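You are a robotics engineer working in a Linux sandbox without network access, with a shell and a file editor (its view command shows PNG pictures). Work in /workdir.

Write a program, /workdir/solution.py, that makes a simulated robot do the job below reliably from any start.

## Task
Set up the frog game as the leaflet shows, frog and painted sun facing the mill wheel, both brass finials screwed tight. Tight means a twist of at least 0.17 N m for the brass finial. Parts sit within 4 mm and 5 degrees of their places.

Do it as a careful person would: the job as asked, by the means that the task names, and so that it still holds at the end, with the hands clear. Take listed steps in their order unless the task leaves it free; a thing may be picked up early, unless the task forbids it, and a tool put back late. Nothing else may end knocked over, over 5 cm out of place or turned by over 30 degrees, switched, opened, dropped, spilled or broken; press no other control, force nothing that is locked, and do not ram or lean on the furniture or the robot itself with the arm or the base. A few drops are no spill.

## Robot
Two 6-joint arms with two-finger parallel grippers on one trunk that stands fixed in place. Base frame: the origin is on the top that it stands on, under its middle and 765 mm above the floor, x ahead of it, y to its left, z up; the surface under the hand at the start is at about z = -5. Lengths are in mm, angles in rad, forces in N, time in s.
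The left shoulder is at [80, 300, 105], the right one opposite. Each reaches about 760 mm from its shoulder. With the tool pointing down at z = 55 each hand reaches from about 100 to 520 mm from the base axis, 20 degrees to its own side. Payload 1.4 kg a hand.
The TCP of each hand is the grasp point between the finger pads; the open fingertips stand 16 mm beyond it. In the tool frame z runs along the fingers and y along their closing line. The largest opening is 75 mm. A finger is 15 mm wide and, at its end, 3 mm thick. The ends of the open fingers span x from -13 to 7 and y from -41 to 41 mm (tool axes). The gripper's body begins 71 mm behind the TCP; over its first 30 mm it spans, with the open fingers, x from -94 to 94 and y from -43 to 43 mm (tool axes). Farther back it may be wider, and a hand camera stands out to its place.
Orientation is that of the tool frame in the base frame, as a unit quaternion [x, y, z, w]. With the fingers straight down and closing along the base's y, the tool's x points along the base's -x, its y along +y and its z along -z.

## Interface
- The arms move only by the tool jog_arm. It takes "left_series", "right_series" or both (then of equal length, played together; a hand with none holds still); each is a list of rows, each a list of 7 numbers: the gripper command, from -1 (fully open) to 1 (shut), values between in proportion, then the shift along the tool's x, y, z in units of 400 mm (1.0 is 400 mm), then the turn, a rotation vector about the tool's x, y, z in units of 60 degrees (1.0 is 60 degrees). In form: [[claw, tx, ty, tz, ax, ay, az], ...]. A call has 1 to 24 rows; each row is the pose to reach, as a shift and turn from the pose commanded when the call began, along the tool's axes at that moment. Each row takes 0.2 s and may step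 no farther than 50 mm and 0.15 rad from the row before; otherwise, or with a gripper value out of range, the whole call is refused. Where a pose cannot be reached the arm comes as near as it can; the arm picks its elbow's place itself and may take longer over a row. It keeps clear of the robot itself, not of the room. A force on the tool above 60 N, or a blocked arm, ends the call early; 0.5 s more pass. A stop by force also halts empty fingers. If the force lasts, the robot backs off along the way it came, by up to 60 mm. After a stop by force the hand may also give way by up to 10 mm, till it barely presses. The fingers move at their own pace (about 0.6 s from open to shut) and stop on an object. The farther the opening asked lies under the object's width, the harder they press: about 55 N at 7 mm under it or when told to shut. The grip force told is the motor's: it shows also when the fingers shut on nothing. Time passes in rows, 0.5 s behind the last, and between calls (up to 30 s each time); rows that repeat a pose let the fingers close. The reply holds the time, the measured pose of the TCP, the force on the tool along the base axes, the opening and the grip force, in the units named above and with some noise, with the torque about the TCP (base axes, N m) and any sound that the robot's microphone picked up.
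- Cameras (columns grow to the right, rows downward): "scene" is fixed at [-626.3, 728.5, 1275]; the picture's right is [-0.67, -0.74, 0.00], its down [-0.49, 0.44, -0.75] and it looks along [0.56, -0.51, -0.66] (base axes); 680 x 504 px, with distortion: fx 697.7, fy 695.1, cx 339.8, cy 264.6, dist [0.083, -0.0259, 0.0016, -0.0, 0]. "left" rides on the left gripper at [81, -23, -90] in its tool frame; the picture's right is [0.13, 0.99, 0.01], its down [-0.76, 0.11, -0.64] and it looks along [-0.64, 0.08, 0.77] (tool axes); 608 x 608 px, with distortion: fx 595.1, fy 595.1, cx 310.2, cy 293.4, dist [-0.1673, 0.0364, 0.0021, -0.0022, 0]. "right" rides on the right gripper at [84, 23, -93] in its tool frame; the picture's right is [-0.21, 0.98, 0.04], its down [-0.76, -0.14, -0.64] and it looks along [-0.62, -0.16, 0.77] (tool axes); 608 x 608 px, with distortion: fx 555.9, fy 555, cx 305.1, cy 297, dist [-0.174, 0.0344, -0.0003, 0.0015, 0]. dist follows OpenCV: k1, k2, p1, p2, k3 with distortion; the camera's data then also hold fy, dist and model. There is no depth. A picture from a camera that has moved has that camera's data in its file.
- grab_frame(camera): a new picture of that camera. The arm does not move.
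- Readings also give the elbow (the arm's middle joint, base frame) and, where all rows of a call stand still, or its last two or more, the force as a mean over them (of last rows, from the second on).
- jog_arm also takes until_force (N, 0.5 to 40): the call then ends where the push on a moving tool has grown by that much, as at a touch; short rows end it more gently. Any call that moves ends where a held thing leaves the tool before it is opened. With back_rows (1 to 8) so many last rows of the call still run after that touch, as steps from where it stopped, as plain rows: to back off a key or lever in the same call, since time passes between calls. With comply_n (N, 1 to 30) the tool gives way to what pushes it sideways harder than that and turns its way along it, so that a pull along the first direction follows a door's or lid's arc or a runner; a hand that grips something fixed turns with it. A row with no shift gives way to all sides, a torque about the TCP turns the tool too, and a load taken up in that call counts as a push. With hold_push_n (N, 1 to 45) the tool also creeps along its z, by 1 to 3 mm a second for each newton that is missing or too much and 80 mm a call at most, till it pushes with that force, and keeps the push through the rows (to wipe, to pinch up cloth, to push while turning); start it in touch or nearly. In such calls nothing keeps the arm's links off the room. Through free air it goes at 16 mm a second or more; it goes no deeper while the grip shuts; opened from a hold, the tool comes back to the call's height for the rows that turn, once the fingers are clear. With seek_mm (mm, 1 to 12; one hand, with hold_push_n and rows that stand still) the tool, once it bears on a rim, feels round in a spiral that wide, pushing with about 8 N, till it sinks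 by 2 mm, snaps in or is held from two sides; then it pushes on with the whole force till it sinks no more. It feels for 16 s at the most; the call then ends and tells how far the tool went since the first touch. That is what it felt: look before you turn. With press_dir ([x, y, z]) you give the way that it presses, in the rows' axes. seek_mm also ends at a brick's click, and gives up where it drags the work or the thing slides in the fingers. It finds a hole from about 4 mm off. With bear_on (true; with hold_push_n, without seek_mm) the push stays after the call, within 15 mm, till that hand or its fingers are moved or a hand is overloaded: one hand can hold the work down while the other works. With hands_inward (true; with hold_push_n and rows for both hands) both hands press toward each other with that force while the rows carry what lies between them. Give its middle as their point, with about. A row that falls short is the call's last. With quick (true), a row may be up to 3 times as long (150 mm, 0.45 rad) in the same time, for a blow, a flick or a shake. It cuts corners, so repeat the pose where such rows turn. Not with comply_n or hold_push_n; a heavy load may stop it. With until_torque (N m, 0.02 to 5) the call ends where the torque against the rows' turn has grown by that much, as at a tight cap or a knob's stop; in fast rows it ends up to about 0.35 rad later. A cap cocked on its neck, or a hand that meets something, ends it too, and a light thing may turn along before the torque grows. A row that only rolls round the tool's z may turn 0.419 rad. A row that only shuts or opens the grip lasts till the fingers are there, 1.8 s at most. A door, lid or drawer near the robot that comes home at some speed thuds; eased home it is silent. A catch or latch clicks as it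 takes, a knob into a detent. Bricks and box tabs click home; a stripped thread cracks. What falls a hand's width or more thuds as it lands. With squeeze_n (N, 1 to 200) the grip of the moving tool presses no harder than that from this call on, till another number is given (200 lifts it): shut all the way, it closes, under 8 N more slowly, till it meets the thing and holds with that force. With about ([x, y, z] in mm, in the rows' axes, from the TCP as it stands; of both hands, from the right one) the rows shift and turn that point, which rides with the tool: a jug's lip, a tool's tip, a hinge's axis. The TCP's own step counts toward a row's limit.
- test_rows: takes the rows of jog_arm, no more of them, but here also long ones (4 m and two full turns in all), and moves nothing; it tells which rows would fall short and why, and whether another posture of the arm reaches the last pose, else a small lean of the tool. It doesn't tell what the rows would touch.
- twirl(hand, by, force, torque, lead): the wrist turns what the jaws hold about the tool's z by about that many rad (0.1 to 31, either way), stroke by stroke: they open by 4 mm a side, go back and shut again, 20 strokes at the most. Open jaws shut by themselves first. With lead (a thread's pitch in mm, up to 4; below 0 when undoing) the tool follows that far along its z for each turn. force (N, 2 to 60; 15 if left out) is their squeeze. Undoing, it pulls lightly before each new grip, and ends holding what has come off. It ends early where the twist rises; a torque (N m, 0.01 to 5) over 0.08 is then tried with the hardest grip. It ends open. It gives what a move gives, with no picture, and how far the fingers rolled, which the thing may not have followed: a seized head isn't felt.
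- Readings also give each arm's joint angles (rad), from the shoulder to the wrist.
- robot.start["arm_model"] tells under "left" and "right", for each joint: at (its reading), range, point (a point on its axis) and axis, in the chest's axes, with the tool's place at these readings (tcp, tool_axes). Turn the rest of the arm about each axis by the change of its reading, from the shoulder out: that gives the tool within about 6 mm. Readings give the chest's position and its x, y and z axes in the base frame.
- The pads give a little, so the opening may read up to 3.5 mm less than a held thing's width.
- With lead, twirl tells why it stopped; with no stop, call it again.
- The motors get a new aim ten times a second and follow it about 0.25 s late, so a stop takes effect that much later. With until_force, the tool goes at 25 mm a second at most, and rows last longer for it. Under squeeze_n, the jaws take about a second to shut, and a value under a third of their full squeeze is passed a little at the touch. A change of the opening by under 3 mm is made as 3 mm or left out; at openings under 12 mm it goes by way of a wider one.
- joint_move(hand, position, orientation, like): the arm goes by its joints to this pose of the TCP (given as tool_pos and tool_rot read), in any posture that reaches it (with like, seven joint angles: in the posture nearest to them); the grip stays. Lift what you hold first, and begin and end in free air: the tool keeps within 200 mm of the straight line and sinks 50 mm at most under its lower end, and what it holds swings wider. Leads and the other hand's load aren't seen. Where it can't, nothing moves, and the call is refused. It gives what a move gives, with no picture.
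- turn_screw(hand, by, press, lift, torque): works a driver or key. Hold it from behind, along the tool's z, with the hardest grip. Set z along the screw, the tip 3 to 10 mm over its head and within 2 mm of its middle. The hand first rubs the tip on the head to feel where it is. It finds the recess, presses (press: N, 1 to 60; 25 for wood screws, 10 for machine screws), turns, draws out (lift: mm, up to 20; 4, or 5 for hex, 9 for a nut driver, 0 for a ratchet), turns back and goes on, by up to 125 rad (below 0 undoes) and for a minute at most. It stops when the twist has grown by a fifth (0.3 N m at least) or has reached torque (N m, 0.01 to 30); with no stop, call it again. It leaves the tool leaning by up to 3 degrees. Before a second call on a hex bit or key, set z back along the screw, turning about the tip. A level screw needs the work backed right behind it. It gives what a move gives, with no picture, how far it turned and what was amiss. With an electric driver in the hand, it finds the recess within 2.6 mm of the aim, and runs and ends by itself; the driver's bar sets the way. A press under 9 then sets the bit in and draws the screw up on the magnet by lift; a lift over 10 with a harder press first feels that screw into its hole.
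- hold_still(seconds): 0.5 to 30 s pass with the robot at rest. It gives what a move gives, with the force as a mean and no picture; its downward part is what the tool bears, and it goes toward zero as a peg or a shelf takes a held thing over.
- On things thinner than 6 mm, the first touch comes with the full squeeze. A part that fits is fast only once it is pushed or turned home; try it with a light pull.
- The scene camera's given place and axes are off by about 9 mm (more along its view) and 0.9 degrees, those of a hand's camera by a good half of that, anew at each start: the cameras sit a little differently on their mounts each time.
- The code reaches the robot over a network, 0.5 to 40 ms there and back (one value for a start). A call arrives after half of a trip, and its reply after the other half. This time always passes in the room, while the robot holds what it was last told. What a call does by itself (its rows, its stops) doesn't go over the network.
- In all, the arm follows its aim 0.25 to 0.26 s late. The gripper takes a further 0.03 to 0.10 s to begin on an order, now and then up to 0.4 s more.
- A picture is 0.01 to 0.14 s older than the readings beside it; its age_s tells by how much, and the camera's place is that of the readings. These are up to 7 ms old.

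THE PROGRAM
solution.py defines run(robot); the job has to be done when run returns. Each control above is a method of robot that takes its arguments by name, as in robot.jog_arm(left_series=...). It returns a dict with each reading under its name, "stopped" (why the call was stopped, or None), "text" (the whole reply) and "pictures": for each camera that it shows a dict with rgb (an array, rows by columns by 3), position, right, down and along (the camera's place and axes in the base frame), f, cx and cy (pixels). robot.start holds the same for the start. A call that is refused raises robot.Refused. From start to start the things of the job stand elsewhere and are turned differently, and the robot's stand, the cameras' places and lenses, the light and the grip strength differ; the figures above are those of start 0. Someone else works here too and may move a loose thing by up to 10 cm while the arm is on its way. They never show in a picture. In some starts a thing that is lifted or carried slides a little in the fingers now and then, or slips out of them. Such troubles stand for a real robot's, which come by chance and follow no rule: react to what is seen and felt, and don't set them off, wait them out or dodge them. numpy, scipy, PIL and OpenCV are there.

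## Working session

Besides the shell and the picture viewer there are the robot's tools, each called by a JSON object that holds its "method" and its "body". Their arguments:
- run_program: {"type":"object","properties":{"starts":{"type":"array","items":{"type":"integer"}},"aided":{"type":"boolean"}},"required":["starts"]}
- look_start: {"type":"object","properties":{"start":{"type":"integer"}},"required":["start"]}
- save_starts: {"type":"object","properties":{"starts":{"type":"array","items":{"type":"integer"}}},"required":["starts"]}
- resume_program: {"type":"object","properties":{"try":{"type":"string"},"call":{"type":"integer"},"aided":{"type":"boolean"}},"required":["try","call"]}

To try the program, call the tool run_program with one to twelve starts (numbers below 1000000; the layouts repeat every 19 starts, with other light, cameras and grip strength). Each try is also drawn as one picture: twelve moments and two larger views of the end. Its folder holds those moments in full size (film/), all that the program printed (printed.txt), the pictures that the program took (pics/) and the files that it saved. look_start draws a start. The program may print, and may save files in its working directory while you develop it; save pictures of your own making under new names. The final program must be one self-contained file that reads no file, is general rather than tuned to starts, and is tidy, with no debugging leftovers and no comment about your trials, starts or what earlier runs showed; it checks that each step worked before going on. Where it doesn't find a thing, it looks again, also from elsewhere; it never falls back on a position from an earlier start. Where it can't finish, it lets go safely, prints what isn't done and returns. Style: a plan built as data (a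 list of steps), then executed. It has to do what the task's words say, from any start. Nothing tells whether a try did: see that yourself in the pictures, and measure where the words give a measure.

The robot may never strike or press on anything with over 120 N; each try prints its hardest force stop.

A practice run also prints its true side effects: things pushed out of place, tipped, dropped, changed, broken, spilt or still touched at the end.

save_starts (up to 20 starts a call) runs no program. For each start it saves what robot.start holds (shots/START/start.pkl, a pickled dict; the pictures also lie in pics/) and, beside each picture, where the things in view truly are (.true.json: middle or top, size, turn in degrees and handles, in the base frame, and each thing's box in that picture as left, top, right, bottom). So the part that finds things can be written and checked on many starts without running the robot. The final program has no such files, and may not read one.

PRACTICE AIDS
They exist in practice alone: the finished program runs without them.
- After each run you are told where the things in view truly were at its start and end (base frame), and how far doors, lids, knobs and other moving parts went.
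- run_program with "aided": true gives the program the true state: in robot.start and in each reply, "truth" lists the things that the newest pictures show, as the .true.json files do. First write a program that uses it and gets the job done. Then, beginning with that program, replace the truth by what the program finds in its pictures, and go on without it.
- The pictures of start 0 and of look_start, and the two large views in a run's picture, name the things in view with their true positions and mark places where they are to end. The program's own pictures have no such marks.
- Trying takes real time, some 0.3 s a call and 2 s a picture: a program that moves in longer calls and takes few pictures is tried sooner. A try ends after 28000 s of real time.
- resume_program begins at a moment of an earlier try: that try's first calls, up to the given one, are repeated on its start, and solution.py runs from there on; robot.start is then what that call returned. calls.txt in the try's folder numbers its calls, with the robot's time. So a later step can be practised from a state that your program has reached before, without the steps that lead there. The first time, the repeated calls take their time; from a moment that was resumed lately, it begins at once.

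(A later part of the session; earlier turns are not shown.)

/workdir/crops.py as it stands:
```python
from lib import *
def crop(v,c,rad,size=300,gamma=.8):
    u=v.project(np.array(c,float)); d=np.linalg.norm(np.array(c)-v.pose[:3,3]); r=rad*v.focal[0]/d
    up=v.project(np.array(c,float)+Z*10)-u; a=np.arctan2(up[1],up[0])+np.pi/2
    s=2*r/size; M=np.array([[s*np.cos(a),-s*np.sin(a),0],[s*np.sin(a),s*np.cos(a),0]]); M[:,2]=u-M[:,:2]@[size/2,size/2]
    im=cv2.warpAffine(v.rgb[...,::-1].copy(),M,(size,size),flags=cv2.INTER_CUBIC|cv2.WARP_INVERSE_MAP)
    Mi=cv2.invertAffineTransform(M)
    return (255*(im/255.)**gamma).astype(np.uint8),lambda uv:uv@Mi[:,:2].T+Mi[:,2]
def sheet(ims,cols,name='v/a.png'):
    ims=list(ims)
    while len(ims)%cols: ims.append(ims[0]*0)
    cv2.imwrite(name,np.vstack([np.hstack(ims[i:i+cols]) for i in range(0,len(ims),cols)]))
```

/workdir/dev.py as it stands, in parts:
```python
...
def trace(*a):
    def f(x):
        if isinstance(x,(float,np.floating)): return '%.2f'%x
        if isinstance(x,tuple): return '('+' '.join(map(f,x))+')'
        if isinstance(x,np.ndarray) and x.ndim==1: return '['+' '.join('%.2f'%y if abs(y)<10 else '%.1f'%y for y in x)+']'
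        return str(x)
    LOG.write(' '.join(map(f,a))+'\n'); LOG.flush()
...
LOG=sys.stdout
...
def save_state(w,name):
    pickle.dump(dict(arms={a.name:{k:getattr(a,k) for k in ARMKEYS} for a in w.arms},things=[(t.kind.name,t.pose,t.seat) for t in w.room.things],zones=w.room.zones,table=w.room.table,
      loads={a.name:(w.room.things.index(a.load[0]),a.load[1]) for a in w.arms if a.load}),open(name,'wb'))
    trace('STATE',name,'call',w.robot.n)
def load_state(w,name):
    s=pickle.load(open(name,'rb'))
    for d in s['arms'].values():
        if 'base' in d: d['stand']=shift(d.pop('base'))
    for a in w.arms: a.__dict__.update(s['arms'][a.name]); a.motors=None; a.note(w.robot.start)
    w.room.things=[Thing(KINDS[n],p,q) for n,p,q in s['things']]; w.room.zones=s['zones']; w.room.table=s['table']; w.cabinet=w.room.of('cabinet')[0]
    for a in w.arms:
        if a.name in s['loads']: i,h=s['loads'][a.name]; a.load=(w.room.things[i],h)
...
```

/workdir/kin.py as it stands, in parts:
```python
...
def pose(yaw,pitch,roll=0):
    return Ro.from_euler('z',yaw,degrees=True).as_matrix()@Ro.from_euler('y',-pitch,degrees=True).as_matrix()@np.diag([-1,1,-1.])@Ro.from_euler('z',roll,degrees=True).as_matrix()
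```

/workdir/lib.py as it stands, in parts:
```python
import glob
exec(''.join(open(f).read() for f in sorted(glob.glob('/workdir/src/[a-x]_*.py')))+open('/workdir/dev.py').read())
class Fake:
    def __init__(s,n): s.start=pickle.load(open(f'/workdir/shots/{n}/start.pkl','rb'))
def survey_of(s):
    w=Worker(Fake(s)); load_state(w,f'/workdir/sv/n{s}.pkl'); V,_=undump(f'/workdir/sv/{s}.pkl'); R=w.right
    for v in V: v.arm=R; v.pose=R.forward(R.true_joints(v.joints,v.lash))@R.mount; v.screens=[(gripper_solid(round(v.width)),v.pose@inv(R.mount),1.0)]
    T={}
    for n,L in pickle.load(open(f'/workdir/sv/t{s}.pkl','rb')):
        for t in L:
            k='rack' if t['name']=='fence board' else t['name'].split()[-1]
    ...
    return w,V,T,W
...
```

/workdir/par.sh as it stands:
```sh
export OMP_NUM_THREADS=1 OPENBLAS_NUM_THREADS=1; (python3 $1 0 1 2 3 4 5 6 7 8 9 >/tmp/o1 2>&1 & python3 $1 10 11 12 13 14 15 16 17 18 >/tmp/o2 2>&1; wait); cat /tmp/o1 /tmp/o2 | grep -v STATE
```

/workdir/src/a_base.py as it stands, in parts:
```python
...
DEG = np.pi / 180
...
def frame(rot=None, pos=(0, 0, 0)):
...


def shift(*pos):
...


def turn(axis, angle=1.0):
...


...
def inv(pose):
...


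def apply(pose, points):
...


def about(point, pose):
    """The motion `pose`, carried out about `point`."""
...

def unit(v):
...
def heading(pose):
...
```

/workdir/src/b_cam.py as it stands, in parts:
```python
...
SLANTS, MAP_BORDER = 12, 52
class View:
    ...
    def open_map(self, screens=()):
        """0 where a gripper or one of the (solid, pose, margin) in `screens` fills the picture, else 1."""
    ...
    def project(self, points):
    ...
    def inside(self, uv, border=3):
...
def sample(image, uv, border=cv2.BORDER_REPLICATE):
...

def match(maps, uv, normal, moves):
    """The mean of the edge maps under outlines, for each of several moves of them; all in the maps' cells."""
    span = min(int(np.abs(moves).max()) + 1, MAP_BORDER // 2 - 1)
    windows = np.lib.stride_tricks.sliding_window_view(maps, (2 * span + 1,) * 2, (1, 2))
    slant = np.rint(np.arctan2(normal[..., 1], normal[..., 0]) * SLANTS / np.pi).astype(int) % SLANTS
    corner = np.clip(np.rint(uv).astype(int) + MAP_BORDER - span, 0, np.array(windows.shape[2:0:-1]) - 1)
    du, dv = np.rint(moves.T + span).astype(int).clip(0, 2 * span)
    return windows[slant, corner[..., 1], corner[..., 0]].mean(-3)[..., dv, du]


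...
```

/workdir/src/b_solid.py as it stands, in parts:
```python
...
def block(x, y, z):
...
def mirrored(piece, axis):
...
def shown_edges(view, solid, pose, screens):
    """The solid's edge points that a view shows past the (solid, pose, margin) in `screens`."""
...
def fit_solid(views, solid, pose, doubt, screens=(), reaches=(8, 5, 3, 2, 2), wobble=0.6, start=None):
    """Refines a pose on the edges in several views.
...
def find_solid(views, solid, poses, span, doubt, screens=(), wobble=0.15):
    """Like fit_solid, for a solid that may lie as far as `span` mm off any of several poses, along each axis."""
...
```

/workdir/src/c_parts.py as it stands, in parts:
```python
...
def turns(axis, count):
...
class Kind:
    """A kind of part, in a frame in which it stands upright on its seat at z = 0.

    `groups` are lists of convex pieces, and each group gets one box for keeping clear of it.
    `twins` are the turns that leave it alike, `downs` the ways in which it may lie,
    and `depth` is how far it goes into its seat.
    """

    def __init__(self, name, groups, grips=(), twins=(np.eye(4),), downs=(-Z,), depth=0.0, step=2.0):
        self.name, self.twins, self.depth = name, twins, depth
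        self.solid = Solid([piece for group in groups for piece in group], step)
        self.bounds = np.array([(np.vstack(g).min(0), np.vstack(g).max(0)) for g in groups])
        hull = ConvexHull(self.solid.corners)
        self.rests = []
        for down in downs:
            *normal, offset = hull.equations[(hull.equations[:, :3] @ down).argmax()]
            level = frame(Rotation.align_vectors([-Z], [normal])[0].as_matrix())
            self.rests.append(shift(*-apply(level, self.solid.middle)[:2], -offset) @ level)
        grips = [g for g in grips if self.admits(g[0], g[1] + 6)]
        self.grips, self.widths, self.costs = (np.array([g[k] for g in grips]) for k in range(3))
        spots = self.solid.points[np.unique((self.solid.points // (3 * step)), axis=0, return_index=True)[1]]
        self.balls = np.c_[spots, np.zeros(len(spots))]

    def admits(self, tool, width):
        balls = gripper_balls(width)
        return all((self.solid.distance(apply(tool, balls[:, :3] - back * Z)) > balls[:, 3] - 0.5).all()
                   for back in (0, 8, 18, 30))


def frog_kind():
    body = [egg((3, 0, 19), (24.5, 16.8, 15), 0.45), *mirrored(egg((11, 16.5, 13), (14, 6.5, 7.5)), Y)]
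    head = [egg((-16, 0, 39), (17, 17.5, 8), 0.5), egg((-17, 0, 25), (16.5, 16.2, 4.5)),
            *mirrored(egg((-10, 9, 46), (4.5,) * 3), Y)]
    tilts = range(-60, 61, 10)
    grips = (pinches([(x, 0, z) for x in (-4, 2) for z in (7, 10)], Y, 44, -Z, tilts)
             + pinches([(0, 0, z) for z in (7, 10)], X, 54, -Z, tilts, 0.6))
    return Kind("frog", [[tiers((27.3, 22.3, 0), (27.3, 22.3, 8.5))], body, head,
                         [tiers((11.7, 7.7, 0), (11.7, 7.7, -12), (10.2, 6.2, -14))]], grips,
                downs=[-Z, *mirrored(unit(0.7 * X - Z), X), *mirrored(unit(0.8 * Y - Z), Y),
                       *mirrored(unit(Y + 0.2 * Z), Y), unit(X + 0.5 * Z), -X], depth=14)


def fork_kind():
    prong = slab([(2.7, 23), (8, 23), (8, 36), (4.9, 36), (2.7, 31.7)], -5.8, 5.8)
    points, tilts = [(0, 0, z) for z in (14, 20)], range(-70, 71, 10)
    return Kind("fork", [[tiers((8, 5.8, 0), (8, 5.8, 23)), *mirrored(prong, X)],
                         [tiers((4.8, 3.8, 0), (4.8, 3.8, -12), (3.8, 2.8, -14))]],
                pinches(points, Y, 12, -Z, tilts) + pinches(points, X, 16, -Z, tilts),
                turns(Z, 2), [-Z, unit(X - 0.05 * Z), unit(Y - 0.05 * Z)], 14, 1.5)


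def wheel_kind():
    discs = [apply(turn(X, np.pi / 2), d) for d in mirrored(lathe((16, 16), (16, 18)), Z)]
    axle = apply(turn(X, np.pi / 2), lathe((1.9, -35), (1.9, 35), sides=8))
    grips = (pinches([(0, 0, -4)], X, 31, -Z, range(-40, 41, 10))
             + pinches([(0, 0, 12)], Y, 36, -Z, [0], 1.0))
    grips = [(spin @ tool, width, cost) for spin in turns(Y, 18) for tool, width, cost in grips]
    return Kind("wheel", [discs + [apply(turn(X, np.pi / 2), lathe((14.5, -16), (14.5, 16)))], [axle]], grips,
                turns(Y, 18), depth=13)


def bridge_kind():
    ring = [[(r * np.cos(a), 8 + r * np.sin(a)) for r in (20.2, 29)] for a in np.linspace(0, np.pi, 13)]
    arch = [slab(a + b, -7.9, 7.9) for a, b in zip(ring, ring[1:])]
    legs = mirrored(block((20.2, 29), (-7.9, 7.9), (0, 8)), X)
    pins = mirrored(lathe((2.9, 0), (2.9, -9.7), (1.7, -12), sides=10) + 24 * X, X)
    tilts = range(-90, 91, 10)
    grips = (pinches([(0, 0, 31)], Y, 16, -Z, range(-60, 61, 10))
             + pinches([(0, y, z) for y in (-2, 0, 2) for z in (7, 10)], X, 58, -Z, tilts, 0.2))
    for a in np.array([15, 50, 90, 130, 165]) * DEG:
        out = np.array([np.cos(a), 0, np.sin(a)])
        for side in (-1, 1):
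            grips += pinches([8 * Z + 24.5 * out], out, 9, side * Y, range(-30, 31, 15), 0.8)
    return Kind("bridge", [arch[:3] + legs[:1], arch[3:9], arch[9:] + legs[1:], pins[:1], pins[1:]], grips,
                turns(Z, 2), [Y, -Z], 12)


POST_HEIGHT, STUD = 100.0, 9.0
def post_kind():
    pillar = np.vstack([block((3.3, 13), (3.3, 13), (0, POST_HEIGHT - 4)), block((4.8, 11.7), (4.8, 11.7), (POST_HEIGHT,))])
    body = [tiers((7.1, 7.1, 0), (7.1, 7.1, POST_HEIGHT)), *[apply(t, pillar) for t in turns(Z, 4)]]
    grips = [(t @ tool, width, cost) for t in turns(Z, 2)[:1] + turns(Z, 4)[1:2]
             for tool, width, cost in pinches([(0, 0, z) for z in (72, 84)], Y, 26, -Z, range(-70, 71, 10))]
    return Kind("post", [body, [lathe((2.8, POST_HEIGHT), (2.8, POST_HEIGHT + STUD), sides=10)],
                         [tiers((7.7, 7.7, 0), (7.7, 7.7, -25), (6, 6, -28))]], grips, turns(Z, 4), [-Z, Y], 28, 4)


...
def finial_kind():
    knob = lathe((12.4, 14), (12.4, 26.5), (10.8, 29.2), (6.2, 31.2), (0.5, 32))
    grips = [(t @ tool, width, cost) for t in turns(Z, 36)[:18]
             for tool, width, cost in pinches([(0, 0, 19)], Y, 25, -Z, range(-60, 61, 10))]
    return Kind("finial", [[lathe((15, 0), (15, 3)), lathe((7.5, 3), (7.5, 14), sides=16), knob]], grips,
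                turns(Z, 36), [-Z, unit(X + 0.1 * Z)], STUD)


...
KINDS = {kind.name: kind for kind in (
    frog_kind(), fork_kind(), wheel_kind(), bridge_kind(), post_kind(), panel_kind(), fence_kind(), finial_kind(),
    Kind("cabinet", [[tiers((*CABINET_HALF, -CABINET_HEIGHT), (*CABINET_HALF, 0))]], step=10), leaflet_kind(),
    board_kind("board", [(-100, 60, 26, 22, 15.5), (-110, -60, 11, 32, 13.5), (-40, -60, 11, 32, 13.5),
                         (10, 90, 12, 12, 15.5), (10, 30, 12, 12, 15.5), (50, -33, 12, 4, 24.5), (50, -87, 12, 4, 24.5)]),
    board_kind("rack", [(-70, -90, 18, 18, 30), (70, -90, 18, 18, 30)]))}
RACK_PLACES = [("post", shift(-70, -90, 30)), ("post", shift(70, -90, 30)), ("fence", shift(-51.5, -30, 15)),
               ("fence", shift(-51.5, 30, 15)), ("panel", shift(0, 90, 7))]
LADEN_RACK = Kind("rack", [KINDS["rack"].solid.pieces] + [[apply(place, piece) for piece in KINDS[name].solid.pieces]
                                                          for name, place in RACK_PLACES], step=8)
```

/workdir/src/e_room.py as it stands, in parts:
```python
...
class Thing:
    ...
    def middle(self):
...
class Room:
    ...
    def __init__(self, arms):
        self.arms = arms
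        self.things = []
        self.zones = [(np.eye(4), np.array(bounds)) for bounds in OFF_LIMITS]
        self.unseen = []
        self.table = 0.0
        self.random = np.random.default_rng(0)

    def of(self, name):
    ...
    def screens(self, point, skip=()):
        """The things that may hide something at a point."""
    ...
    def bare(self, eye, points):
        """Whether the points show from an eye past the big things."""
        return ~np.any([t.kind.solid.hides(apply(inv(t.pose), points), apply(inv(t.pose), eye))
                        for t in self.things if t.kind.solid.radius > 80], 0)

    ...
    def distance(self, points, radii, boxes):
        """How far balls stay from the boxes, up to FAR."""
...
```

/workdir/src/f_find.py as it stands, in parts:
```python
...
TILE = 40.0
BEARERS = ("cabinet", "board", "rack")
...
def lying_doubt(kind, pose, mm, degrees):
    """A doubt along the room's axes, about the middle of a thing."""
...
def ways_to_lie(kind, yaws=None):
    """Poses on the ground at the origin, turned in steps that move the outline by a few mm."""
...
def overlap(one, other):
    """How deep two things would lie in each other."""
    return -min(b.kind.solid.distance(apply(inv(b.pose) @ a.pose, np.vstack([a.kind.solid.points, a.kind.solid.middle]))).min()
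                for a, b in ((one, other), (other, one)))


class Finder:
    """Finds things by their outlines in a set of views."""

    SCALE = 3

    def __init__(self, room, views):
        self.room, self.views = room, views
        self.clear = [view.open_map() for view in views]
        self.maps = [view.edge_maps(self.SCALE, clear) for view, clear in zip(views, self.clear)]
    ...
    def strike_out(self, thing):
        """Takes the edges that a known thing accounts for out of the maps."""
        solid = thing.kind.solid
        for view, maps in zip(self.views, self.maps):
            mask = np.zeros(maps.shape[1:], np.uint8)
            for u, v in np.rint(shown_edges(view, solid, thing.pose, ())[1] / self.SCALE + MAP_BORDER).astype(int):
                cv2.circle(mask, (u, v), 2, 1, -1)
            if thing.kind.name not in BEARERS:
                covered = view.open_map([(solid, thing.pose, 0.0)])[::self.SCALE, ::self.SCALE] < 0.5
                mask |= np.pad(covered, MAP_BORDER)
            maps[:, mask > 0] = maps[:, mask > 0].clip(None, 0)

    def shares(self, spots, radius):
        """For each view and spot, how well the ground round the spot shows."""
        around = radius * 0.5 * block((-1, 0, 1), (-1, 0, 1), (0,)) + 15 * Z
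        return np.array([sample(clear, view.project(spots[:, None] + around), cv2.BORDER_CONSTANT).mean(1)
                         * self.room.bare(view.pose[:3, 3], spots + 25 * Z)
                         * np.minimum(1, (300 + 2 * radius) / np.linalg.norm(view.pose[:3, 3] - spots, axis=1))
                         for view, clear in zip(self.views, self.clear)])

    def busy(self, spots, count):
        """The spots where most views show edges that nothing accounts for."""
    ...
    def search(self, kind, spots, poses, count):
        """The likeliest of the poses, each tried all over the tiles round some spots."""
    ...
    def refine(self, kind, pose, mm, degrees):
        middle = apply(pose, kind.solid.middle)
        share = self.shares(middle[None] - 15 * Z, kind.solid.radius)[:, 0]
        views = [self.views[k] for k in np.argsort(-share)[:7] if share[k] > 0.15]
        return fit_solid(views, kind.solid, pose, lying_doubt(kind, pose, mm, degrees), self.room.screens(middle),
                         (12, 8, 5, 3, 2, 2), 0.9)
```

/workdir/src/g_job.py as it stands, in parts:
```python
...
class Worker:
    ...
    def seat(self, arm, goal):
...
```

View /workdir/v/a.png

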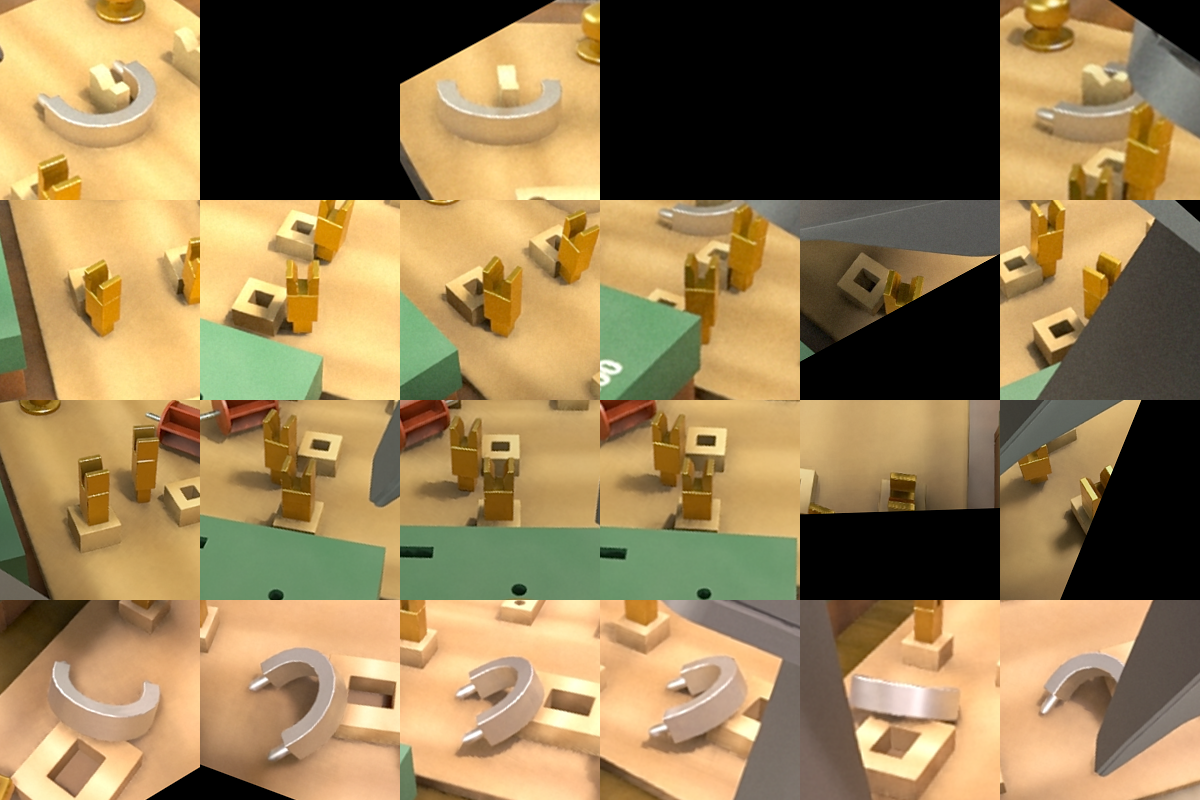

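```bash
cd /workdir && cat > t29.py <<'E'
from mfit import *
for s in map(int,sys.argv[1:]):
    w,V,T,W=survey_of(s); load_state(w,f'sv/d{s}.pkl'); room=w.room; F=Finder.__new__(Finder); F.room=room; F.views=V; F.clear=[v.open_map() for v in V]; out=[s]
    for name in('board','fork','finial','frog','bridge','wheel','post'):
        t=room.of(name)[0]; sh=F.shares(t.middle[None],30)[:,0]
        P=apply(t.pose,np.vstack([(p+p.mean(0))/2 for p in t.kind.solid.pieces]))
        c=np.median(np.vstack([sample(V[k].image,V[k].project(P[None]))[0] for k in np.argsort(-sh)[:3]]),0)
        out.append('%s %.2f,%.2f'%(name[:4],c[1]/c[0],c[2]/c[0]))
    trace(*out)
E
sh par.sh t29.py
```

```text
0 boar 0.69,0.41 fork 0.52,0.14 fini 0.70,0.25 frog 0.71,0.32 brid 0.85,0.83 whee 0.33,0.24 post 0.58,0.33
1 boar 0.74,0.40 fork 0.55,0.05 fini 0.67,0.15 frog 0.69,0.22 brid 0.86,0.72 whee 0.30,0.16 post 0.55,0.18
2 boar 0.78,0.47 fork 0.59,0.05 fini 0.74,0.11 frog 0.80,0.32 brid 0.98,0.89 whee 0.37,0.25 post 0.70,0.35
3 boar 0.77,0.49 fork 0.64,0.11 fini 0.65,0.18 frog 0.72,0.29 brid 0.97,0.88 whee 0.33,0.18 post 0.60,0.29
4 boar 0.75,0.44 fork 0.62,0.14 fini 0.70,0.26 frog 0.75,0.28 brid 0.86,0.78 whee 0.33,0.15 post 0.60,0.34
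5 boar 0.82,0.47 fork 0.70,0.08 fini 0.77,0.18 frog 0.76,0.35 brid 0.95,0.82 whee 0.43,0.27 post 0.65,0.31
6 boar 0.78,0.46 fork 0.60,0.03 fini 0.72,0.17 frog 0.72,0.17 brid 0.95,0.88 whee 0.32,0.21 post 0.72,0.35
7 boar 0.81,0.48 fork 0.66,0.06 fini 0.77,0.23 frog 0.79,0.31 brid 0.90,0.69 whee 0.36,0.24 post 0.62,0.31
8 boar 0.81,0.43 fork 0.62,0.08 fini 0.73,0.21 frog 0.80,0.18 brid 0.96,0.86 whee 0.37,0.20 post 0.60,0.30
9 boar 0.77,0.41 fork 0.64,0.04 fini 0.71,0.15 frog 0.69,0.22 brid 0.87,0.51 whee 0.32,0.27 post 0.62,0.23
10 boar 0.71,0.43 fork 0.58,0.05 fini 0.63,0.08 frog 0.68,0.22 brid 0.80,0.61 whee 0.32,0.20 post 0.56,0.23
11 boar 0.75,0.44 fork 0.59,0.07 fini 0.75,0.14 frog 0.71,0.26 brid 0.85,0.69 whee 0.39,0.20 post 0.62,0.22
12 boar 0.72,0.45 fork 0.57,0.14 fini 0.69,0.23 frog 0.73,0.24 brid 0.77,0.54 whee 0.29,0.30 post 0.55,0.30
13 boar 0.80,0.45 fork 0.64,0.11 fini 0.79,0.21 frog 0.74,0.26 brid 0.85,0.69 whee 0.34,0.17 post 0.66,0.27
14 boar 0.78,0.42 fork 0.60,0.06 fini 0.71,0.16 frog 0.85,0.22 brid 0.96,0.85 whee 0.38,0.16 post 0.62,0.30
15 boar 0.77,0.42 fork 0.56,0.10 fini 0.74,0.19 frog 0.76,0.30 brid 0.96,0.92 whee 0.31,0.31 post 0.53,0.30
16 boar 0.73,0.47 fork 0.60,0.18 fini 0.73,0.24 frog 0.70,0.36 brid 0.76,0.58 whee 0.35,0.21 post 0.61,0.30
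17 boar 0.79,0.46 fork 0.65,0.12 fini 0.77,0.16 frog 0.69,0.26 brid 0.94,0.90 whee 0.31,0.23 post 0.67,0.36
18 boar 0.72,0.41 fork 0.54,0.11 fini 0.72,0.19 frog 0.68,0.20 brid 0.86,0.81 whee 0.25,0.18 post 0.61,0.30
```

```bash
cd /workdir && cat ex8.py ex9.py ex10.py ex11.py t8.py
```

```text
def main(robot):
    w=resumed(robot,'017_start0/s1.pkl'); R,L=w.arms; cab=w.cabinet.pose; room=w.room
    th=room.of('panel')[0]; th.pose=th.pose@turn(Z,np.pi); K=th.kind
    w.examine(R,th)
    M=np.array([0,0,117.]); opts=[(abs(l)+.4*abs(t),l,t,about(M,turn(X,l*DEG))@g[0]) for l in range(-40,41,2) for t in range(-40,41,5) for g in pinches([M],Y,6,-Z,[t])]
    G=th.pose@np.array([o[3] for o in opts]); m=R.solve(np.array([G,G@shift(0,0,-30),shift(0,0,25)@G]))[1].min(0)
    k=np.where(m>.06,[o[0] for o in opts],1e3).argmin(); trace('pick',opts[k][:3],m[k]); g=opts[k][3]
    w.travel_to(L,shift(150,470,260)@tool_rot(1.1,.7)); R.set_width(30); trace(room.clearance(R,R.solve(th.pose@g@shift(0,0,-30))[0],30)); w.travel_to(R,th.pose@g@shift(0,0,-30)); R.shake(th.pose@g@shift(0,0,-30))
    fit=fit_solid([w.picture(R)],K.solid,th.pose,spread(.8,.5),w.screens([th]),wobble=.1); trace('take',fit.score,fit.pose[:3,3]-th.pose[:3,3]); th.pose=fit.pose
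    w.line(R,th.pose@g); trace('at',(inv(th.pose@g)@R.tool)[:3,3])
    r=R.grip(0,squeeze_n=200); trace('shut',R.width,r['right_gripper_force'],r['time_s']); r=R.grip(0); trace('shut',R.width,r['right_gripper_force'],r['time_s']); w.picture(R)
    r=w.line(R,shift(0,0,25)@th.pose@g,5); trace('lifted',R.width,r['right_gripper_force']); w.picture(R)
    r=R.grip(0,squeeze_n=200); trace('firm',R.width,r['right_gripper_force']); w.picture(R)
    R.load=(th,inv(about(M,turn(X,-opts[k][1]*DEG))@g)); w.sight_load(R)
    save_state(w,'s2.pkl')
    seat=cab@SEATS[8][1]; held=R.load[1]
    def leaning(theta,h): return seat@shift(0,0,h)@turn(X,-theta)
    lam=next(l for l in np.arange(0,50)*DEG if R.solve(leaning(l,114)@inv(held))[1]>.06); trace('lam',lam/DEG)
    w.travel_to(R,leaning(lam,112)@inv(held)); views=[w.sight_load(R)]; views=views*w.register(views[0])
    for k in range(2): views.append(w.look(L,apply(cab,[90,40,60]),330,views,[w.cabinet],.25))
    held=w.locate_load(R,views,R.load[1],6)
    for p in room.of('post'):
        f=find_solid(w.anchored(views),p.kind.solid,p.pose,1,spread((.3,.3,.1),(.1,.1,1.5)),w.screens([p]),.1); trace('post',f.score,f.shown,(inv(cab)@f.pose)[:3,3],rotvec(f.pose@inv(p.pose))/DEG)
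    for k in range(3):
        R.settle(leaning(lam,107)@inv(held),held[:3,3],.7,3); held=w.locate_load(R,[w.picture(R),w.picture(L)],held,1.5)
        off=inv(leaning(lam,107))@R.tool@held; trace('hover',off[:3,3],rotvec(off)/DEG)
        if abs(off[0,3])<.5: break
    save_state(w,'s3.pkl'); pickle.dump((held,lam,R.droop),open('s3b.pkl','wb'))
SQ=4
def main(robot):
    w=resumed(robot,'021_start0/s3.pkl'); R,L=w.arms; cab=w.cabinet.pose; room=w.room
    held,lam,R.droop=pickle.load(open('/workdir/runs/021_start0/s3b.pkl','rb')); seat=cab@SEATS[8][1]; th=R.load[0]; M=np.array([0,0,117.])
    def leaning(theta,h): return seat@shift(0,0,h)@turn(X,-theta)
    def tool(theta,h):
        c=np.array([leaning(theta,h)@about(M,turn(X,-l*DEG))@inv(held) for l in np.arange(0,55,.5)]); k=(R.solve(c)[1]>.05).argmax(); return c[k],k/2
    def see(tag,theta,h,r):
        V=w.anchored([w.picture(R),w.picture(L)])
        f=max((find_solid(V,th.kind.solid,leaning(theta+d*DEG,hh),6,spread(3,3),w.screens([th])) for d in(-5,0,5) for hh in (h,h-10,0)),key=lambda f:f.score); o=inv(seat)@f.pose
        trace(tag,theta/DEG,h,'|',f.score,o[:3,3],rotvec(o)/DEG,'w',R.width,r['right_gripper_force'],'tcp',(inv(f.pose)@R.tool)[:3,3],R.force,[l for l in r['text'].split('\n') if 'sound' in l or 'hear' in l],r['stopped'])
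    for h in (103,99,95,92):
        r=w.line(R,leaning(lam,h)@inv(held),2); trace(h,(inv(seat)@R.tool@held)[:3,3])
    see('down',lam,95,r)
    r=R.shake(leaning(lam,92)@inv(held)); see('shaken',lam,95,r)
    r=R.grip(0,squeeze_n=SQ); see('eased',lam,95,r)
    for stage in ([(20,93),(16,93)],[(12,92),(8,90)],[(5,88),(2,84)],[(0,78),(0,70)],[(0,60),(0,50),(0,40)],[(0,30),(0,20),(0,10)],[(0,3),(0,-3)]):
        T=[tool(t*DEG,h) for t,h in stage]; r=R.follow(R.solve([t[0] for t in T])[0],3.); see('lean%.0f'%T[-1][1],stage[-1][0]*DEG,stage[-1][1],r)
    w.let_go(R,14); see('end',0,0,r); th.pose=seat; th.seat=SEATS[8][1]; w.travel_to(L,shift(150,470,260)@tool_rot(1.1,.7)); save_state(w,'s4.pkl')
def main(robot):
    w=resumed(robot,'017_start0/s1.pkl'); R,L=w.arms; cab=w.cabinet.pose; room=w.room
    th=max(room.of('finial'),key=lambda t:t.pose[0,3]); K=th.kind; goal=cab@SEATS[11][1]
    w.examine(R,th)
    az=lambda p:np.arctan2(*(p[:2,3]-R.base[:2])[::-1])
    G=lambda yaw:shift(0,0,20)@tool_rot(yaw,45*DEG)@shift(0,0,-PAD)
    th.pose=shift(th.pose[:3,3]); goal=shift(goal[:3,3])
    ys=np.arange(-90,91,5)*DEG+az(th.pose); J,m=R.solve(np.array([th.pose@G(y) for y in ys])); c=room.clearance(R,J,37,skip=[th]); c2=room.clearance(R,R.solve(np.array([th.pose@G(y)@shift(0,0,-36) for y in ys]))[0],37,skip=[th]); trace(c,c2,m)
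    a0=ys[np.where(m>.1,np.minimum(c,c2).clip(None,8)+m,-99).argmax()]; K.grips[0]=G(a0); w.take(R,th,0)
    ys=np.arange(-90,91,2)*DEG+az(goal); ok=R.solve(np.array([shift(0,0,22)@goal@G(y) for y in ys]))[1]>.06; lo,hi=ys[ok][[0,-1]]; trace('range',(lo-az(goal))/DEG,(hi-az(goal))/DEG)
    P=goal@turn(Z,hi-a0); w.travel_to(R,shift(0,0,22)@P@inv(R.load[1])); views=[w.sight_load(R)]; views=views*w.register(views[0])
    for k in range(2): views.append(w.look(L,apply(goal,[-20,-10,-40]),260,views,[w.cabinet,*room.of('post')],.25))
    held=w.locate_load(R,views,R.load[1],6)
    for k in range(4):
        R.settle(shift(0,0,15)@P@inv(held),held[:3,3],.7,3); held=w.locate_load(R,[w.picture(R),w.picture(L)],held,1.)
        off=inv(goal)@R.tool@held; trace('hover',off[:3,3],off[:2,2]/DEG)
        if np.hypot(*off[:2,3])<.6: break
    def see(tag,r):
        V=w.anchored([w.picture(L)]); w.picture(R)
        f=max((fit_solid(V,K.solid,goal@shift(0,0,h),spread((.5,.5,2),(2,2,.1)),w.screens([th]),wobble=.1) for h in (0,3,6,9)),key=lambda f:f.score); o=inv(goal)@f.pose
        trace(tag,f.score,o[:3,3],o[:2,2]/DEG,'pad',apply(inv(goal)@R.tool,PAD*Z),'lag',rotvec(R.commanded@inv(R.read))/DEG,'w',R.width,r['right_gripper_force'],R.torque,[l for l in r['text'].split('\n') if 'sound' in l or 'hear' in l],r['stopped'])
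        return o[2,3]
    for h in (12,10,7,4):
        r=w.line(R,shift(0,0,h)@P@inv(held),2); R.trim(shift(0,0,h)@P@inv(held),held[:3,3],np.full(3,.5*(h>9))); trace(h,(inv(goal)@R.tool@held)[:3,3])
    h=see('on',r); save_state(w,'s5.pkl'); pickle.dump((held,P,lo,hi,R.droop),open('s5b.pkl','wb'))
    T=lambda h,a:shift(0,0,h)@P@turn(Z,a)@inv(held); A=np.linspace(0,lo-hi,40)
    for stroke in range(16):
        R.grip(0,squeeze_n=8)
        r=R.follow(R.solve([T(h-3,a) for a in A])[0],30.); see('turned',r)
        R.grip(34); r=R.follow(R.solve([T(h-.5,a) for a in A[::-1]])[0],44.); h=see(' back',r)
    save_state(w,'s6.pkl')
def main(robot):
    w=resumed(robot,'026_start0/s6.pkl'); R,L=w.arms; cab=w.cabinet.pose; room=w.room; th=R.load[0]; K=th.kind
    held,P,lo,hi,R.droop=pickle.load(open('/workdir/runs/026_start0/s5b.pkl','rb')); goal=shift(P[:3,3])
    def yaw():
        T=truth_of(robot.grab_frame(camera='left')); t=max(T['finial'],key=lambda t:t['centre'][2]); return t['yaw'],t['centre'][2],[p['yaw'] for p in T['post']],T['cabinet'][0]['yaw']
    def see(tag,r):
        trace(tag,yaw(),'lag',rotvec(R.commanded@inv(R.read))/DEG,'strain',R.strain/DEG,'w',R.width,r['right_gripper_force'],R.torque,R.force,[l for l in r['text'].split('\n') if 'sound' in l or 'hear' in l],r['stopped'])
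    T=lambda h,a:shift(0,0,h)@P@turn(Z,a)@inv(held); A=np.linspace(0,lo-hi,40); h=2.8
    for stroke in range(14):
        R.grip(0,squeeze_n=8)
        r=R.follow(R.solve([T(h-3,a) for a in A])[0],30.); see('turned',r)
        R.grip(34); r=R.follow(R.solve([T(h-2,a) for a in A[::-1]])[0],44.); h=max(h-.235,0)
    R.follow(R.solve([T(-2,a) for a in A[:10]])[0],44.); R.shake(T(-2,A[9]))
    save_state(w,'s7.pkl')
    r=R.grip(0,squeeze_n=200); see('firm',r)
    for k in range(1,22):
        r=R.follow(R.solve([T(-2,A[9]-k*2*DEG)])[0],5.); see('tight %d'%(2*k),r)
    R.relax(); R.grip(34); see('end',r)
from lib import *
import sys
for s in map(int,sys.argv[1:]):
    F=Fake(s); R,L=Arm(F,'right'),Arm(F,'left'); room,cab=truth_room([R,L],saved_truth(s)); out=[]; t0=time.time()
    for name,seat in SEATS:
        c=[t for t in room.of(name) if t.seat is None]
        if not c: continue
        th=c[0]; K=th.kind; goals=np.array([cab@seat@t for t in K.twins]); txt=name[:3]+':'
        try:
            for hop in range(4):
                g,P,done=room.next_grip(R,th,goals,K.depth+8)
                a=np.arccos(-(th.pose@K.grips[g])[2,2])/DEG; b=np.arccos(-(P@K.grips[g])[2,2])/DEG
                txt+='%d[%.0f/%.0f]'%(K.widths[g],a,b); th.pose=P
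                if done: break
        except Trouble as e: txt+='XX'+('pick' if 'where' in str(e) else 'goal')
        th.pose=goals[0]; th.seat=seat; out.append(txt)
    print(s,' '.join(out),'%.0fs'%(time.time()-t0))
```

```bash
cd /workdir && python3 - <<'E'
def rep(a,b):
    global s
    assert s.count(a)>=1,a
    s=s.replace(a,b)
p='src/c_parts.py'; s=open(p).read()
rep('''    `twins` are the turns that leave it alike, `downs` the ways in which it may lie,
    and `depth` is how far it goes into its seat.
    """

    def __init__(self, name, groups, grips=(), twins=(np.eye(4),), downs=(-Z,), depth=0.0, step=2.0):
        self.name, self.twins, self.depth = name, twins, depth''','''    `twins` are the turns that leave it alike, `downs` the ways in which it may lie, `leans` those in
    which it may lean on something, and `depth` is how far it goes into its seat.  `tint` gives
    its green and blue as shares of its red, and how far they may be off.
    """

    def __init__(self, name, groups, grips=(), twins=(np.eye(4),), downs=(-Z,), depth=0.0, step=2.0, leans=(),
                 tint=(1, 1, 9)):
        self.name, self.twins, self.depth, self.tint = name, twins, depth, tint''')
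rep('''        self.rests = []
        for down in downs:
            *normal, offset = hull.equations[(hull.equations[:, :3] @ down).argmax()]
            level = frame(Rotation.align_vectors([-Z], [normal])[0].as_matrix())
            self.rests.append(shift(*-apply(level, self.solid.middle)[:2], -offset) @ level)
''','''        self.rests = []
        for down in [hull.equations[(hull.equations[:, :3] @ down).argmax(), :3] for down in downs] + list(leans):
            level = frame(Rotation.align_vectors([-Z], [down])[0].as_matrix())
            self.rests.append(shift(*-apply(level, self.solid.middle)[:2], (self.solid.corners @ unit(down)).max()) @ level)
        self.core = np.vstack([(piece + piece.mean(0)) / 2 for piece in self.solid.pieces])
''')
rep("-X], depth=14)","-X], depth=14, tint=(0.74, 0.26, 0.18))")
rep("unit(Y - 0.05 * Z)], 14, 1.5)","unit(Y - 0.05 * Z)], 14, 1.5,\n                [side + up * Z for side in (X, Y) for up in (-3, -0.4, 0.3)], (0.6, 0.1, 0.17))")
rep("turns(Y, 18), depth=13)","turns(Y, 18), depth=13, leans=[0.2 * Y - Z], tint=(0.34, 0.22, 0.18))")
rep("[Y, -Z], 12)","[Y, -Z], 12, leans=[Y - 0.45 * Z, Y + 0.3 * Z, *mirrored(Y + 0.3 * X, X)],\n                tint=(0.9, 0.8, 0.35))")
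rep("[-Z, Y], 28, 4)","[-Z, Y], 28, 4,\n                tint=(0.62, 0.3, 0.18))")
rep("unit(X + 0.1 * Z)], STUD)","unit(X + 0.1 * Z)], STUD, leans=[0.35 * X - Z], tint=(0.72, 0.18, 0.17))")
open(p,'w').write(s)
p='src/e_room.py'; s=open(p).read()
rep("for t in self.things if t.kind.solid.radius > 80], 0)","for t in self.things if np.ptp(t.kind.solid.corners[:, 2]) > 60 < t.kind.solid.radius], 0)")
open(p,'w').write(s)
p='src/f_find.py'; s=open(p).read()
rep('''    return -min(b.kind.solid.distance(apply(inv(b.pose) @ a.pose, np.vstack([a.kind.solid.points, a.kind.solid.middle]))).min()
                for a, b in ((one, other), (other, one)))''','''    return -min(b.kind.solid.distance(apply(inv(b.pose) @ a.pose, a.kind.core)).min()
                for a, b in ((one, other), (other, one)))''')
a=s.index("        for view, maps in zip(self.views, self.maps):\n            mask"); b=s.index("    def shares")
s=s[:a]+'''        for view, maps in zip(self.views, self.maps):
            _, uv, normal, _ = shown_edges(view, solid, thing.pose, ())
            u, v = np.rint(uv.T / self.SCALE + MAP_BORDER).astype(int)
            for slant, down, right in itertools.product((-1, 0, 1), range(-2, 3), range(-2, 3)):
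                cells = (slants(normal) + slant) % SLANTS, v + down, u + right
                maps[cells] = maps[cells].clip(None, 0)
            if len(uv) and thing.kind.name not in BEARERS:
                covered = view.open_map([(solid, thing.pose, 0.0)])[::self.SCALE, ::self.SCALE] < 0.5
                maps[:, np.pad(covered, MAP_BORDER)] = 0

'''+s[b:]
a=s.index("        return fit_solid(views, kind.solid, pose, lying")
s=s[:a]+'''        fit = fit_solid(views, kind.solid, pose, lying_doubt(kind, pose, mm, degrees), self.room.screens(middle),
                        (12, 8, 5, 3, 2, 2), 0.9)
        fit.score *= likeness(views[:3], kind, fit.pose)
        return fit

    def adopt(self, name, fits, least):
        """Adds the best of the fits that lies in no known thing to the room.  Gives the new thing, or None."""
        for fit in sorted(fits, key=lambda f: -f.weight):
            thing = Thing(KINDS[name], fit.pose)
            if fit.weight > least and all(overlap(thing, other) < 2 for other in self.room.things + self.room.false):
                trace('found', name, fit.weight, thing.middle)
                self.room.things.append(thing)
                self.strike_out(thing)
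                return thing
        return None

    def find_part(self, name, spots):
        kind = KINDS[name]
        poses = self.search(kind, self.busy(spots, 70), ways_to_lie(kind), 10)
        return self.adopt(name, [self.refine(kind, pose, 3, 6) for pose in poses], 0.36 if name == "frog" else 0.45)

    def find_fixture(self, kind, spots):
        """Finds a thing that stands on the table, about in line with the cabinet."""
        room = self.room
        ahead = heading(room.of("cabinet")[0].pose)
        spots = np.c_[spots[:, :2], np.full(len(spots), room.table)]
        poses = self.search(kind, spots, ways_to_lie(kind, (ahead - 0.45, ahead + 0.45)), 5)
        return self.adopt(kind.name, [self.refine(kind, pose, (6, 6, 1.5), (0.2, 0.3, 2)) for pose in poses], 0.45)

    def find_at(self, name, pose):
        """Finds a part that stands at about this pose."""
        kind, middle = KINDS[name], apply(pose, KINDS[name].solid.middle)
        views = [self.views[k] for k in np.argsort(-self.shares(middle[None] - 15 * Z, 60.0)[:, 0])[:6]]
        poses = [pose @ about(kind.solid.middle, turn(Z, yaw * DEG)) for yaw in range(-6, 7, 3)]
        doubt = lying_doubt(kind, pose, 3, 2)
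        return self.adopt(name, [find_solid(views, kind.solid, poses, 14, doubt, self.room.screens(middle), 0.9)], 0.4)
'''
rep('''class Finder:''','''def likeness(views, kind, pose):
    """1 where a thing shows in the colour of its kind, down to 0.5 where it is far from it."""
    colours = [np.ones((1, 3))]
    for view in views:
        uv = view.project(apply(pose, kind.core))
        colours.append(sample(view.image, uv)[view.inside(uv)])
    red, green, blue = np.median(np.vstack(colours), 0) + 0.01
    return np.clip(1.5 - np.hypot(green / red - kind.tint[0], blue / red - kind.tint[1]) / kind.tint[2] / 2, 0.5, 1)


class Finder:''')
open(p,'w').write(s)
p='src/b_cam.py'; s=open(p).read()
rep('''    slant = np.rint(np.arctan2(normal[..., 1], normal[..., 0]) * SLANTS / np.pi).astype(int) % SLANTS
''','')
rep("windows[slant, corner","windows[slants(normal), corner")
rep('''def match(maps''','''def slants(normal):
    return np.rint(np.arctan2(normal[..., 1], normal[..., 0]) * SLANTS / np.pi).astype(int) % SLANTS


def match(maps''')
open(p,'w').write(s)
p='src/e_room.py'; s=open(p).read()
rep("        self.things = []\n","        self.things, self.false = [], []\n")
open(p,'w').write(s)
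E
cat > t27.py <<'E'
from mfit import *
import lib,io
for s in map(int,sys.argv[1:]):
    w,V,T,W=survey_of(s); room=w.room; R=w.right; t0=time.time(); F=Finder(room,V); out=[s]; lib.LOG=io.StringIO()
    def note(t):
        out.append('MISS' if t is None else '%s %s/%d'%(t.kind.name[:3],lib.LOG.getvalue().split('\n')[-2].split()[2],min([np.linalg.norm(t.middle-apply(W,x['centre'])) for x in T.get(t.kind.name,[])]+[999]))); return t
    for K in (KINDS['board'],LADEN_RACK):
        sp=room.spots(R,TILE)
        for t in room.things: sp=sp[(np.abs(apply(inv(t.pose),sp)[:,:2])>t.kind.bounds[0,1,:2]+[130,95]).any(1)]
        rack=note(F.find_fixture(K,sp))
    for name,place in RACK_PLACES: note(F.find_at(name,rack.pose@place))
    note(F.find_fixture(KINDS['leaflet'],apply(w.cabinet.pose,block((170,210,250),(-240,-200,-160),(-62,)))))
    sp=room.spots(R,TILE); sp=sp[(np.abs(apply(inv(room.of('board')[0].pose),sp)[:,:2])<(300,260)).all(1)]
    for name in ('wheel','frog','bridge','bridge','finial','finial','fork','fork'): note(F.find_part(name,sp))
    w.robot.n=0; save_state(w,f'sv/d{s}.pkl'); print(*out,int(time.time()-t0),flush=True)
E
time sh par.sh t27.py | sed 's/ 0\./ ./g'
```

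```text
0 boa .73/1 rac .68/3 MISS MISS fen .76/2 fen .76/2 pan .73/4 lea .92/22 whe .71/2 MISS bri .82/5 bri .80/3 fin .74/1 fin .68/3 for .74/2 MISS 33
1 boa .75/1 rac .75/2 MISS MISS fen .75/2 fen .76/2 pan .78/2 lea .84/22 whe .69/2 fro .50/1 bri .73/3 bri .69/2 fin .72/2 fin .62/2 for .70/1 MISS 29
2 boa .76/4 rac .75/2 MISS MISS fen .80/2 fen .81/3 pan .79/4 lea .93/999 whe .66/4 fro .56/4 bri .75/6 bri .60/5 fin .69/4 fin .65/5 for .69/5 MISS 27
3 boa .79/1 rac .79/3 MISS MISS fen .84/2 fen .89/3 pan .89/3 lea .90/22 whe .71/2 fro .53/1 bri .82/3 bri .79/2 fin .69/3 fin .64/3 for .76/2 MISS 26
4 boa .76/3 rac .84/2 MISS MISS fen .80/1 fen .78/3 pan .87/2 lea .85/19 whe .72/1 fro .57/4 bri .82/3 bri .72/2 fin .71/2 fin .68/3 for .79/2 MISS 27
5 boa .77/1 rac .73/1 MISS MISS fen .74/1 fen .79/1 pan .75/1 lea .88/20 whe .68/1 fro .59/2 bri .77/2 bri .77/1 fin .70/1 fin .63/1 MISS MISS 26
6 boa .80/1 rac .76/1 MISS MISS fen .80/1 fen .84/2 pan .80/2 lea .92/23 whe .73/2 fro .55/1 bri .77/2 bri .76/2 fin .67/3 fin .65/2 for .73/2 for .72/2 27
7 boa .70/2 rac .77/3 MISS MISS fen .72/1 fen .64/5 pan .81/2 lea .87/25 whe .67/2 fro .56/2 bri .76/1 bri .75/2 fin .66/1 fin .65/1 MISS MISS 28
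8 boa .71/3 rac .68/1 MISS MISS fen .75/2 fen .75/0 pan .79/2 lea .81/19 whe .65/3 fro .57/4 bri .78/4 bri .78/3 fin .72/1 fin .71/3 MISS MISS 30
9 boa .80/1 rac .82/2 MISS MISS fen .79/2 fen .79/2 pan .84/2 lea .83/23 whe .69/2 fro .51/4 bri .80/0 bri .72/1 fin .74/0 fin .70/0 for .70/1 MISS 29
10 boa .80/1 rac .75/1 MISS MISS fen .73/1 fen .78/3 pan .80/1 lea .91/21 whe .70/0 fro .53/2 bri .80/2 bri .78/1 fin .71/1 fin .67/1 MISS MISS 34
11 boa .78/2 rac .60/3 MISS MISS fen .72/2 fen .72/4 pan .81/4 lea .88/20 whe .67/4 fro .57/2 bri .78/4 bri .76/2 fin .66/2 fin .59/5 for .67/2 MISS 27
12 boa .74/2 rac .80/2 MISS MISS fen .80/1 fen .83/1 pan .83/2 lea .90/21 whe .69/2 fro .57/1 bri .79/3 MISS fin .70/3 fin .64/3 for .74/3 for .75/2 27
13 boa .77/2 rac .76/2 MISS MISS fen .84/1 fen .82/2 pan .85/2 lea .88/20 whe .73/4 fro .59/3 bri .83/5 bri .74/3 fin .68/3 fin .67/4 MISS MISS 26
14 boa .77/2 rac .66/3 MISS MISS fen .81/2 fen .74/2 pan .86/2 lea .92/19 whe .63/3 fro .40/1 bri .79/3 bri .76/3 fin .68/3 fin .66/3 for .75/1 MISS 26
15 boa .76/3 rac .80/4 MISS MISS fen .80/3 fen .87/3 pan .81/5 lea .92/20 whe .72/3 fro .58/3 bri .84/2 bri .77/5 fin .75/4 MISS MISS MISS 29
16 boa .76/3 rac .72/2 MISS MISS fen .74/1 fen .70/4 pan .74/4 lea .88/19 whe .70/2 fro .52/4 bri .79/4 bri .59/2 fin .70/2 fin .63/2 MISS MISS 25
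17 boa .75/2 rac .72/3 MISS MISS fen .79/3 fen .75/2 pan .69/3 lea .90/23 whe .60/3 fro .51/1 bri .74/3 bri .67/0 fin .63/2 fin .63/3 for .65/1 MISS 29
18 boa .80/2 rac .83/1 MISS MISS fen .79/1 fen .82/1 pan .78/2 lea .86/19 whe .70/3 fro .62/2 bri .79/3 bri .77/2 fin .71/2 fin .67/2 for .74/2 MISS 28
real	4m49.105s
user	8m51.114s
sys	0m9.369s
```

```bash
cd /workdir && python3 - <<'E'
p='src/f_find.py'; s=open(p).read()
s=s.replace('''            if fit.weight > least and all(overlap(thing, other) < 2 for other in self.room.things + self.room.false):''','''            others = [t for t in self.room.things + self.room.false if t.kind.name not in BEARERS]
            if fit.weight > least and all(overlap(thing, other) < 2 for other in others):''')
open(p,'w').write(s)
E
cat > t30.py <<'E'
from mfit import *
rows=[]
for s in (0,2,8,10,16):
    w,V,T,W=survey_of(s); load_state(w,f'sv/d{s}.pkl'); P=w.room.of('panel')[0].pose
    g=np.stack(np.meshgrid(np.arange(-120,120,1.),[0],np.arange(130,0,-1.),indexing='ij'),-1)[:,0].swapaxes(0,1); L=[]
    for v in V:
        e=apply(inv(P),v.pose[:3,3]); uv=v.project(apply(P,g+[0,3*np.sign(e[1]),0])); L.append((v.inside(uv).mean()*min(.5,abs(unit(e-[0,0,65])[1])),sample(v.rgb[...,::-1].copy(),uv,cv2.BORDER_CONSTANT),e[1]))
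    L.sort(key=lambda x:-x[0]); rows+=[x[1] for x in L[:5]]; print([int(x[2]) for x in L[:5]])
sheet(rows,5)
E
python3 t30.py; sh par.sh t27.py | grep -c MISS
```

```text
[-530, -203, -282, -106, -363]
[-481, -500, -374, -242, -196]
[-456, -387, -85, 46, -135]
[-401, -491, -312, -218, -593]
[-394, -530, -451, -524, -275]
2
```

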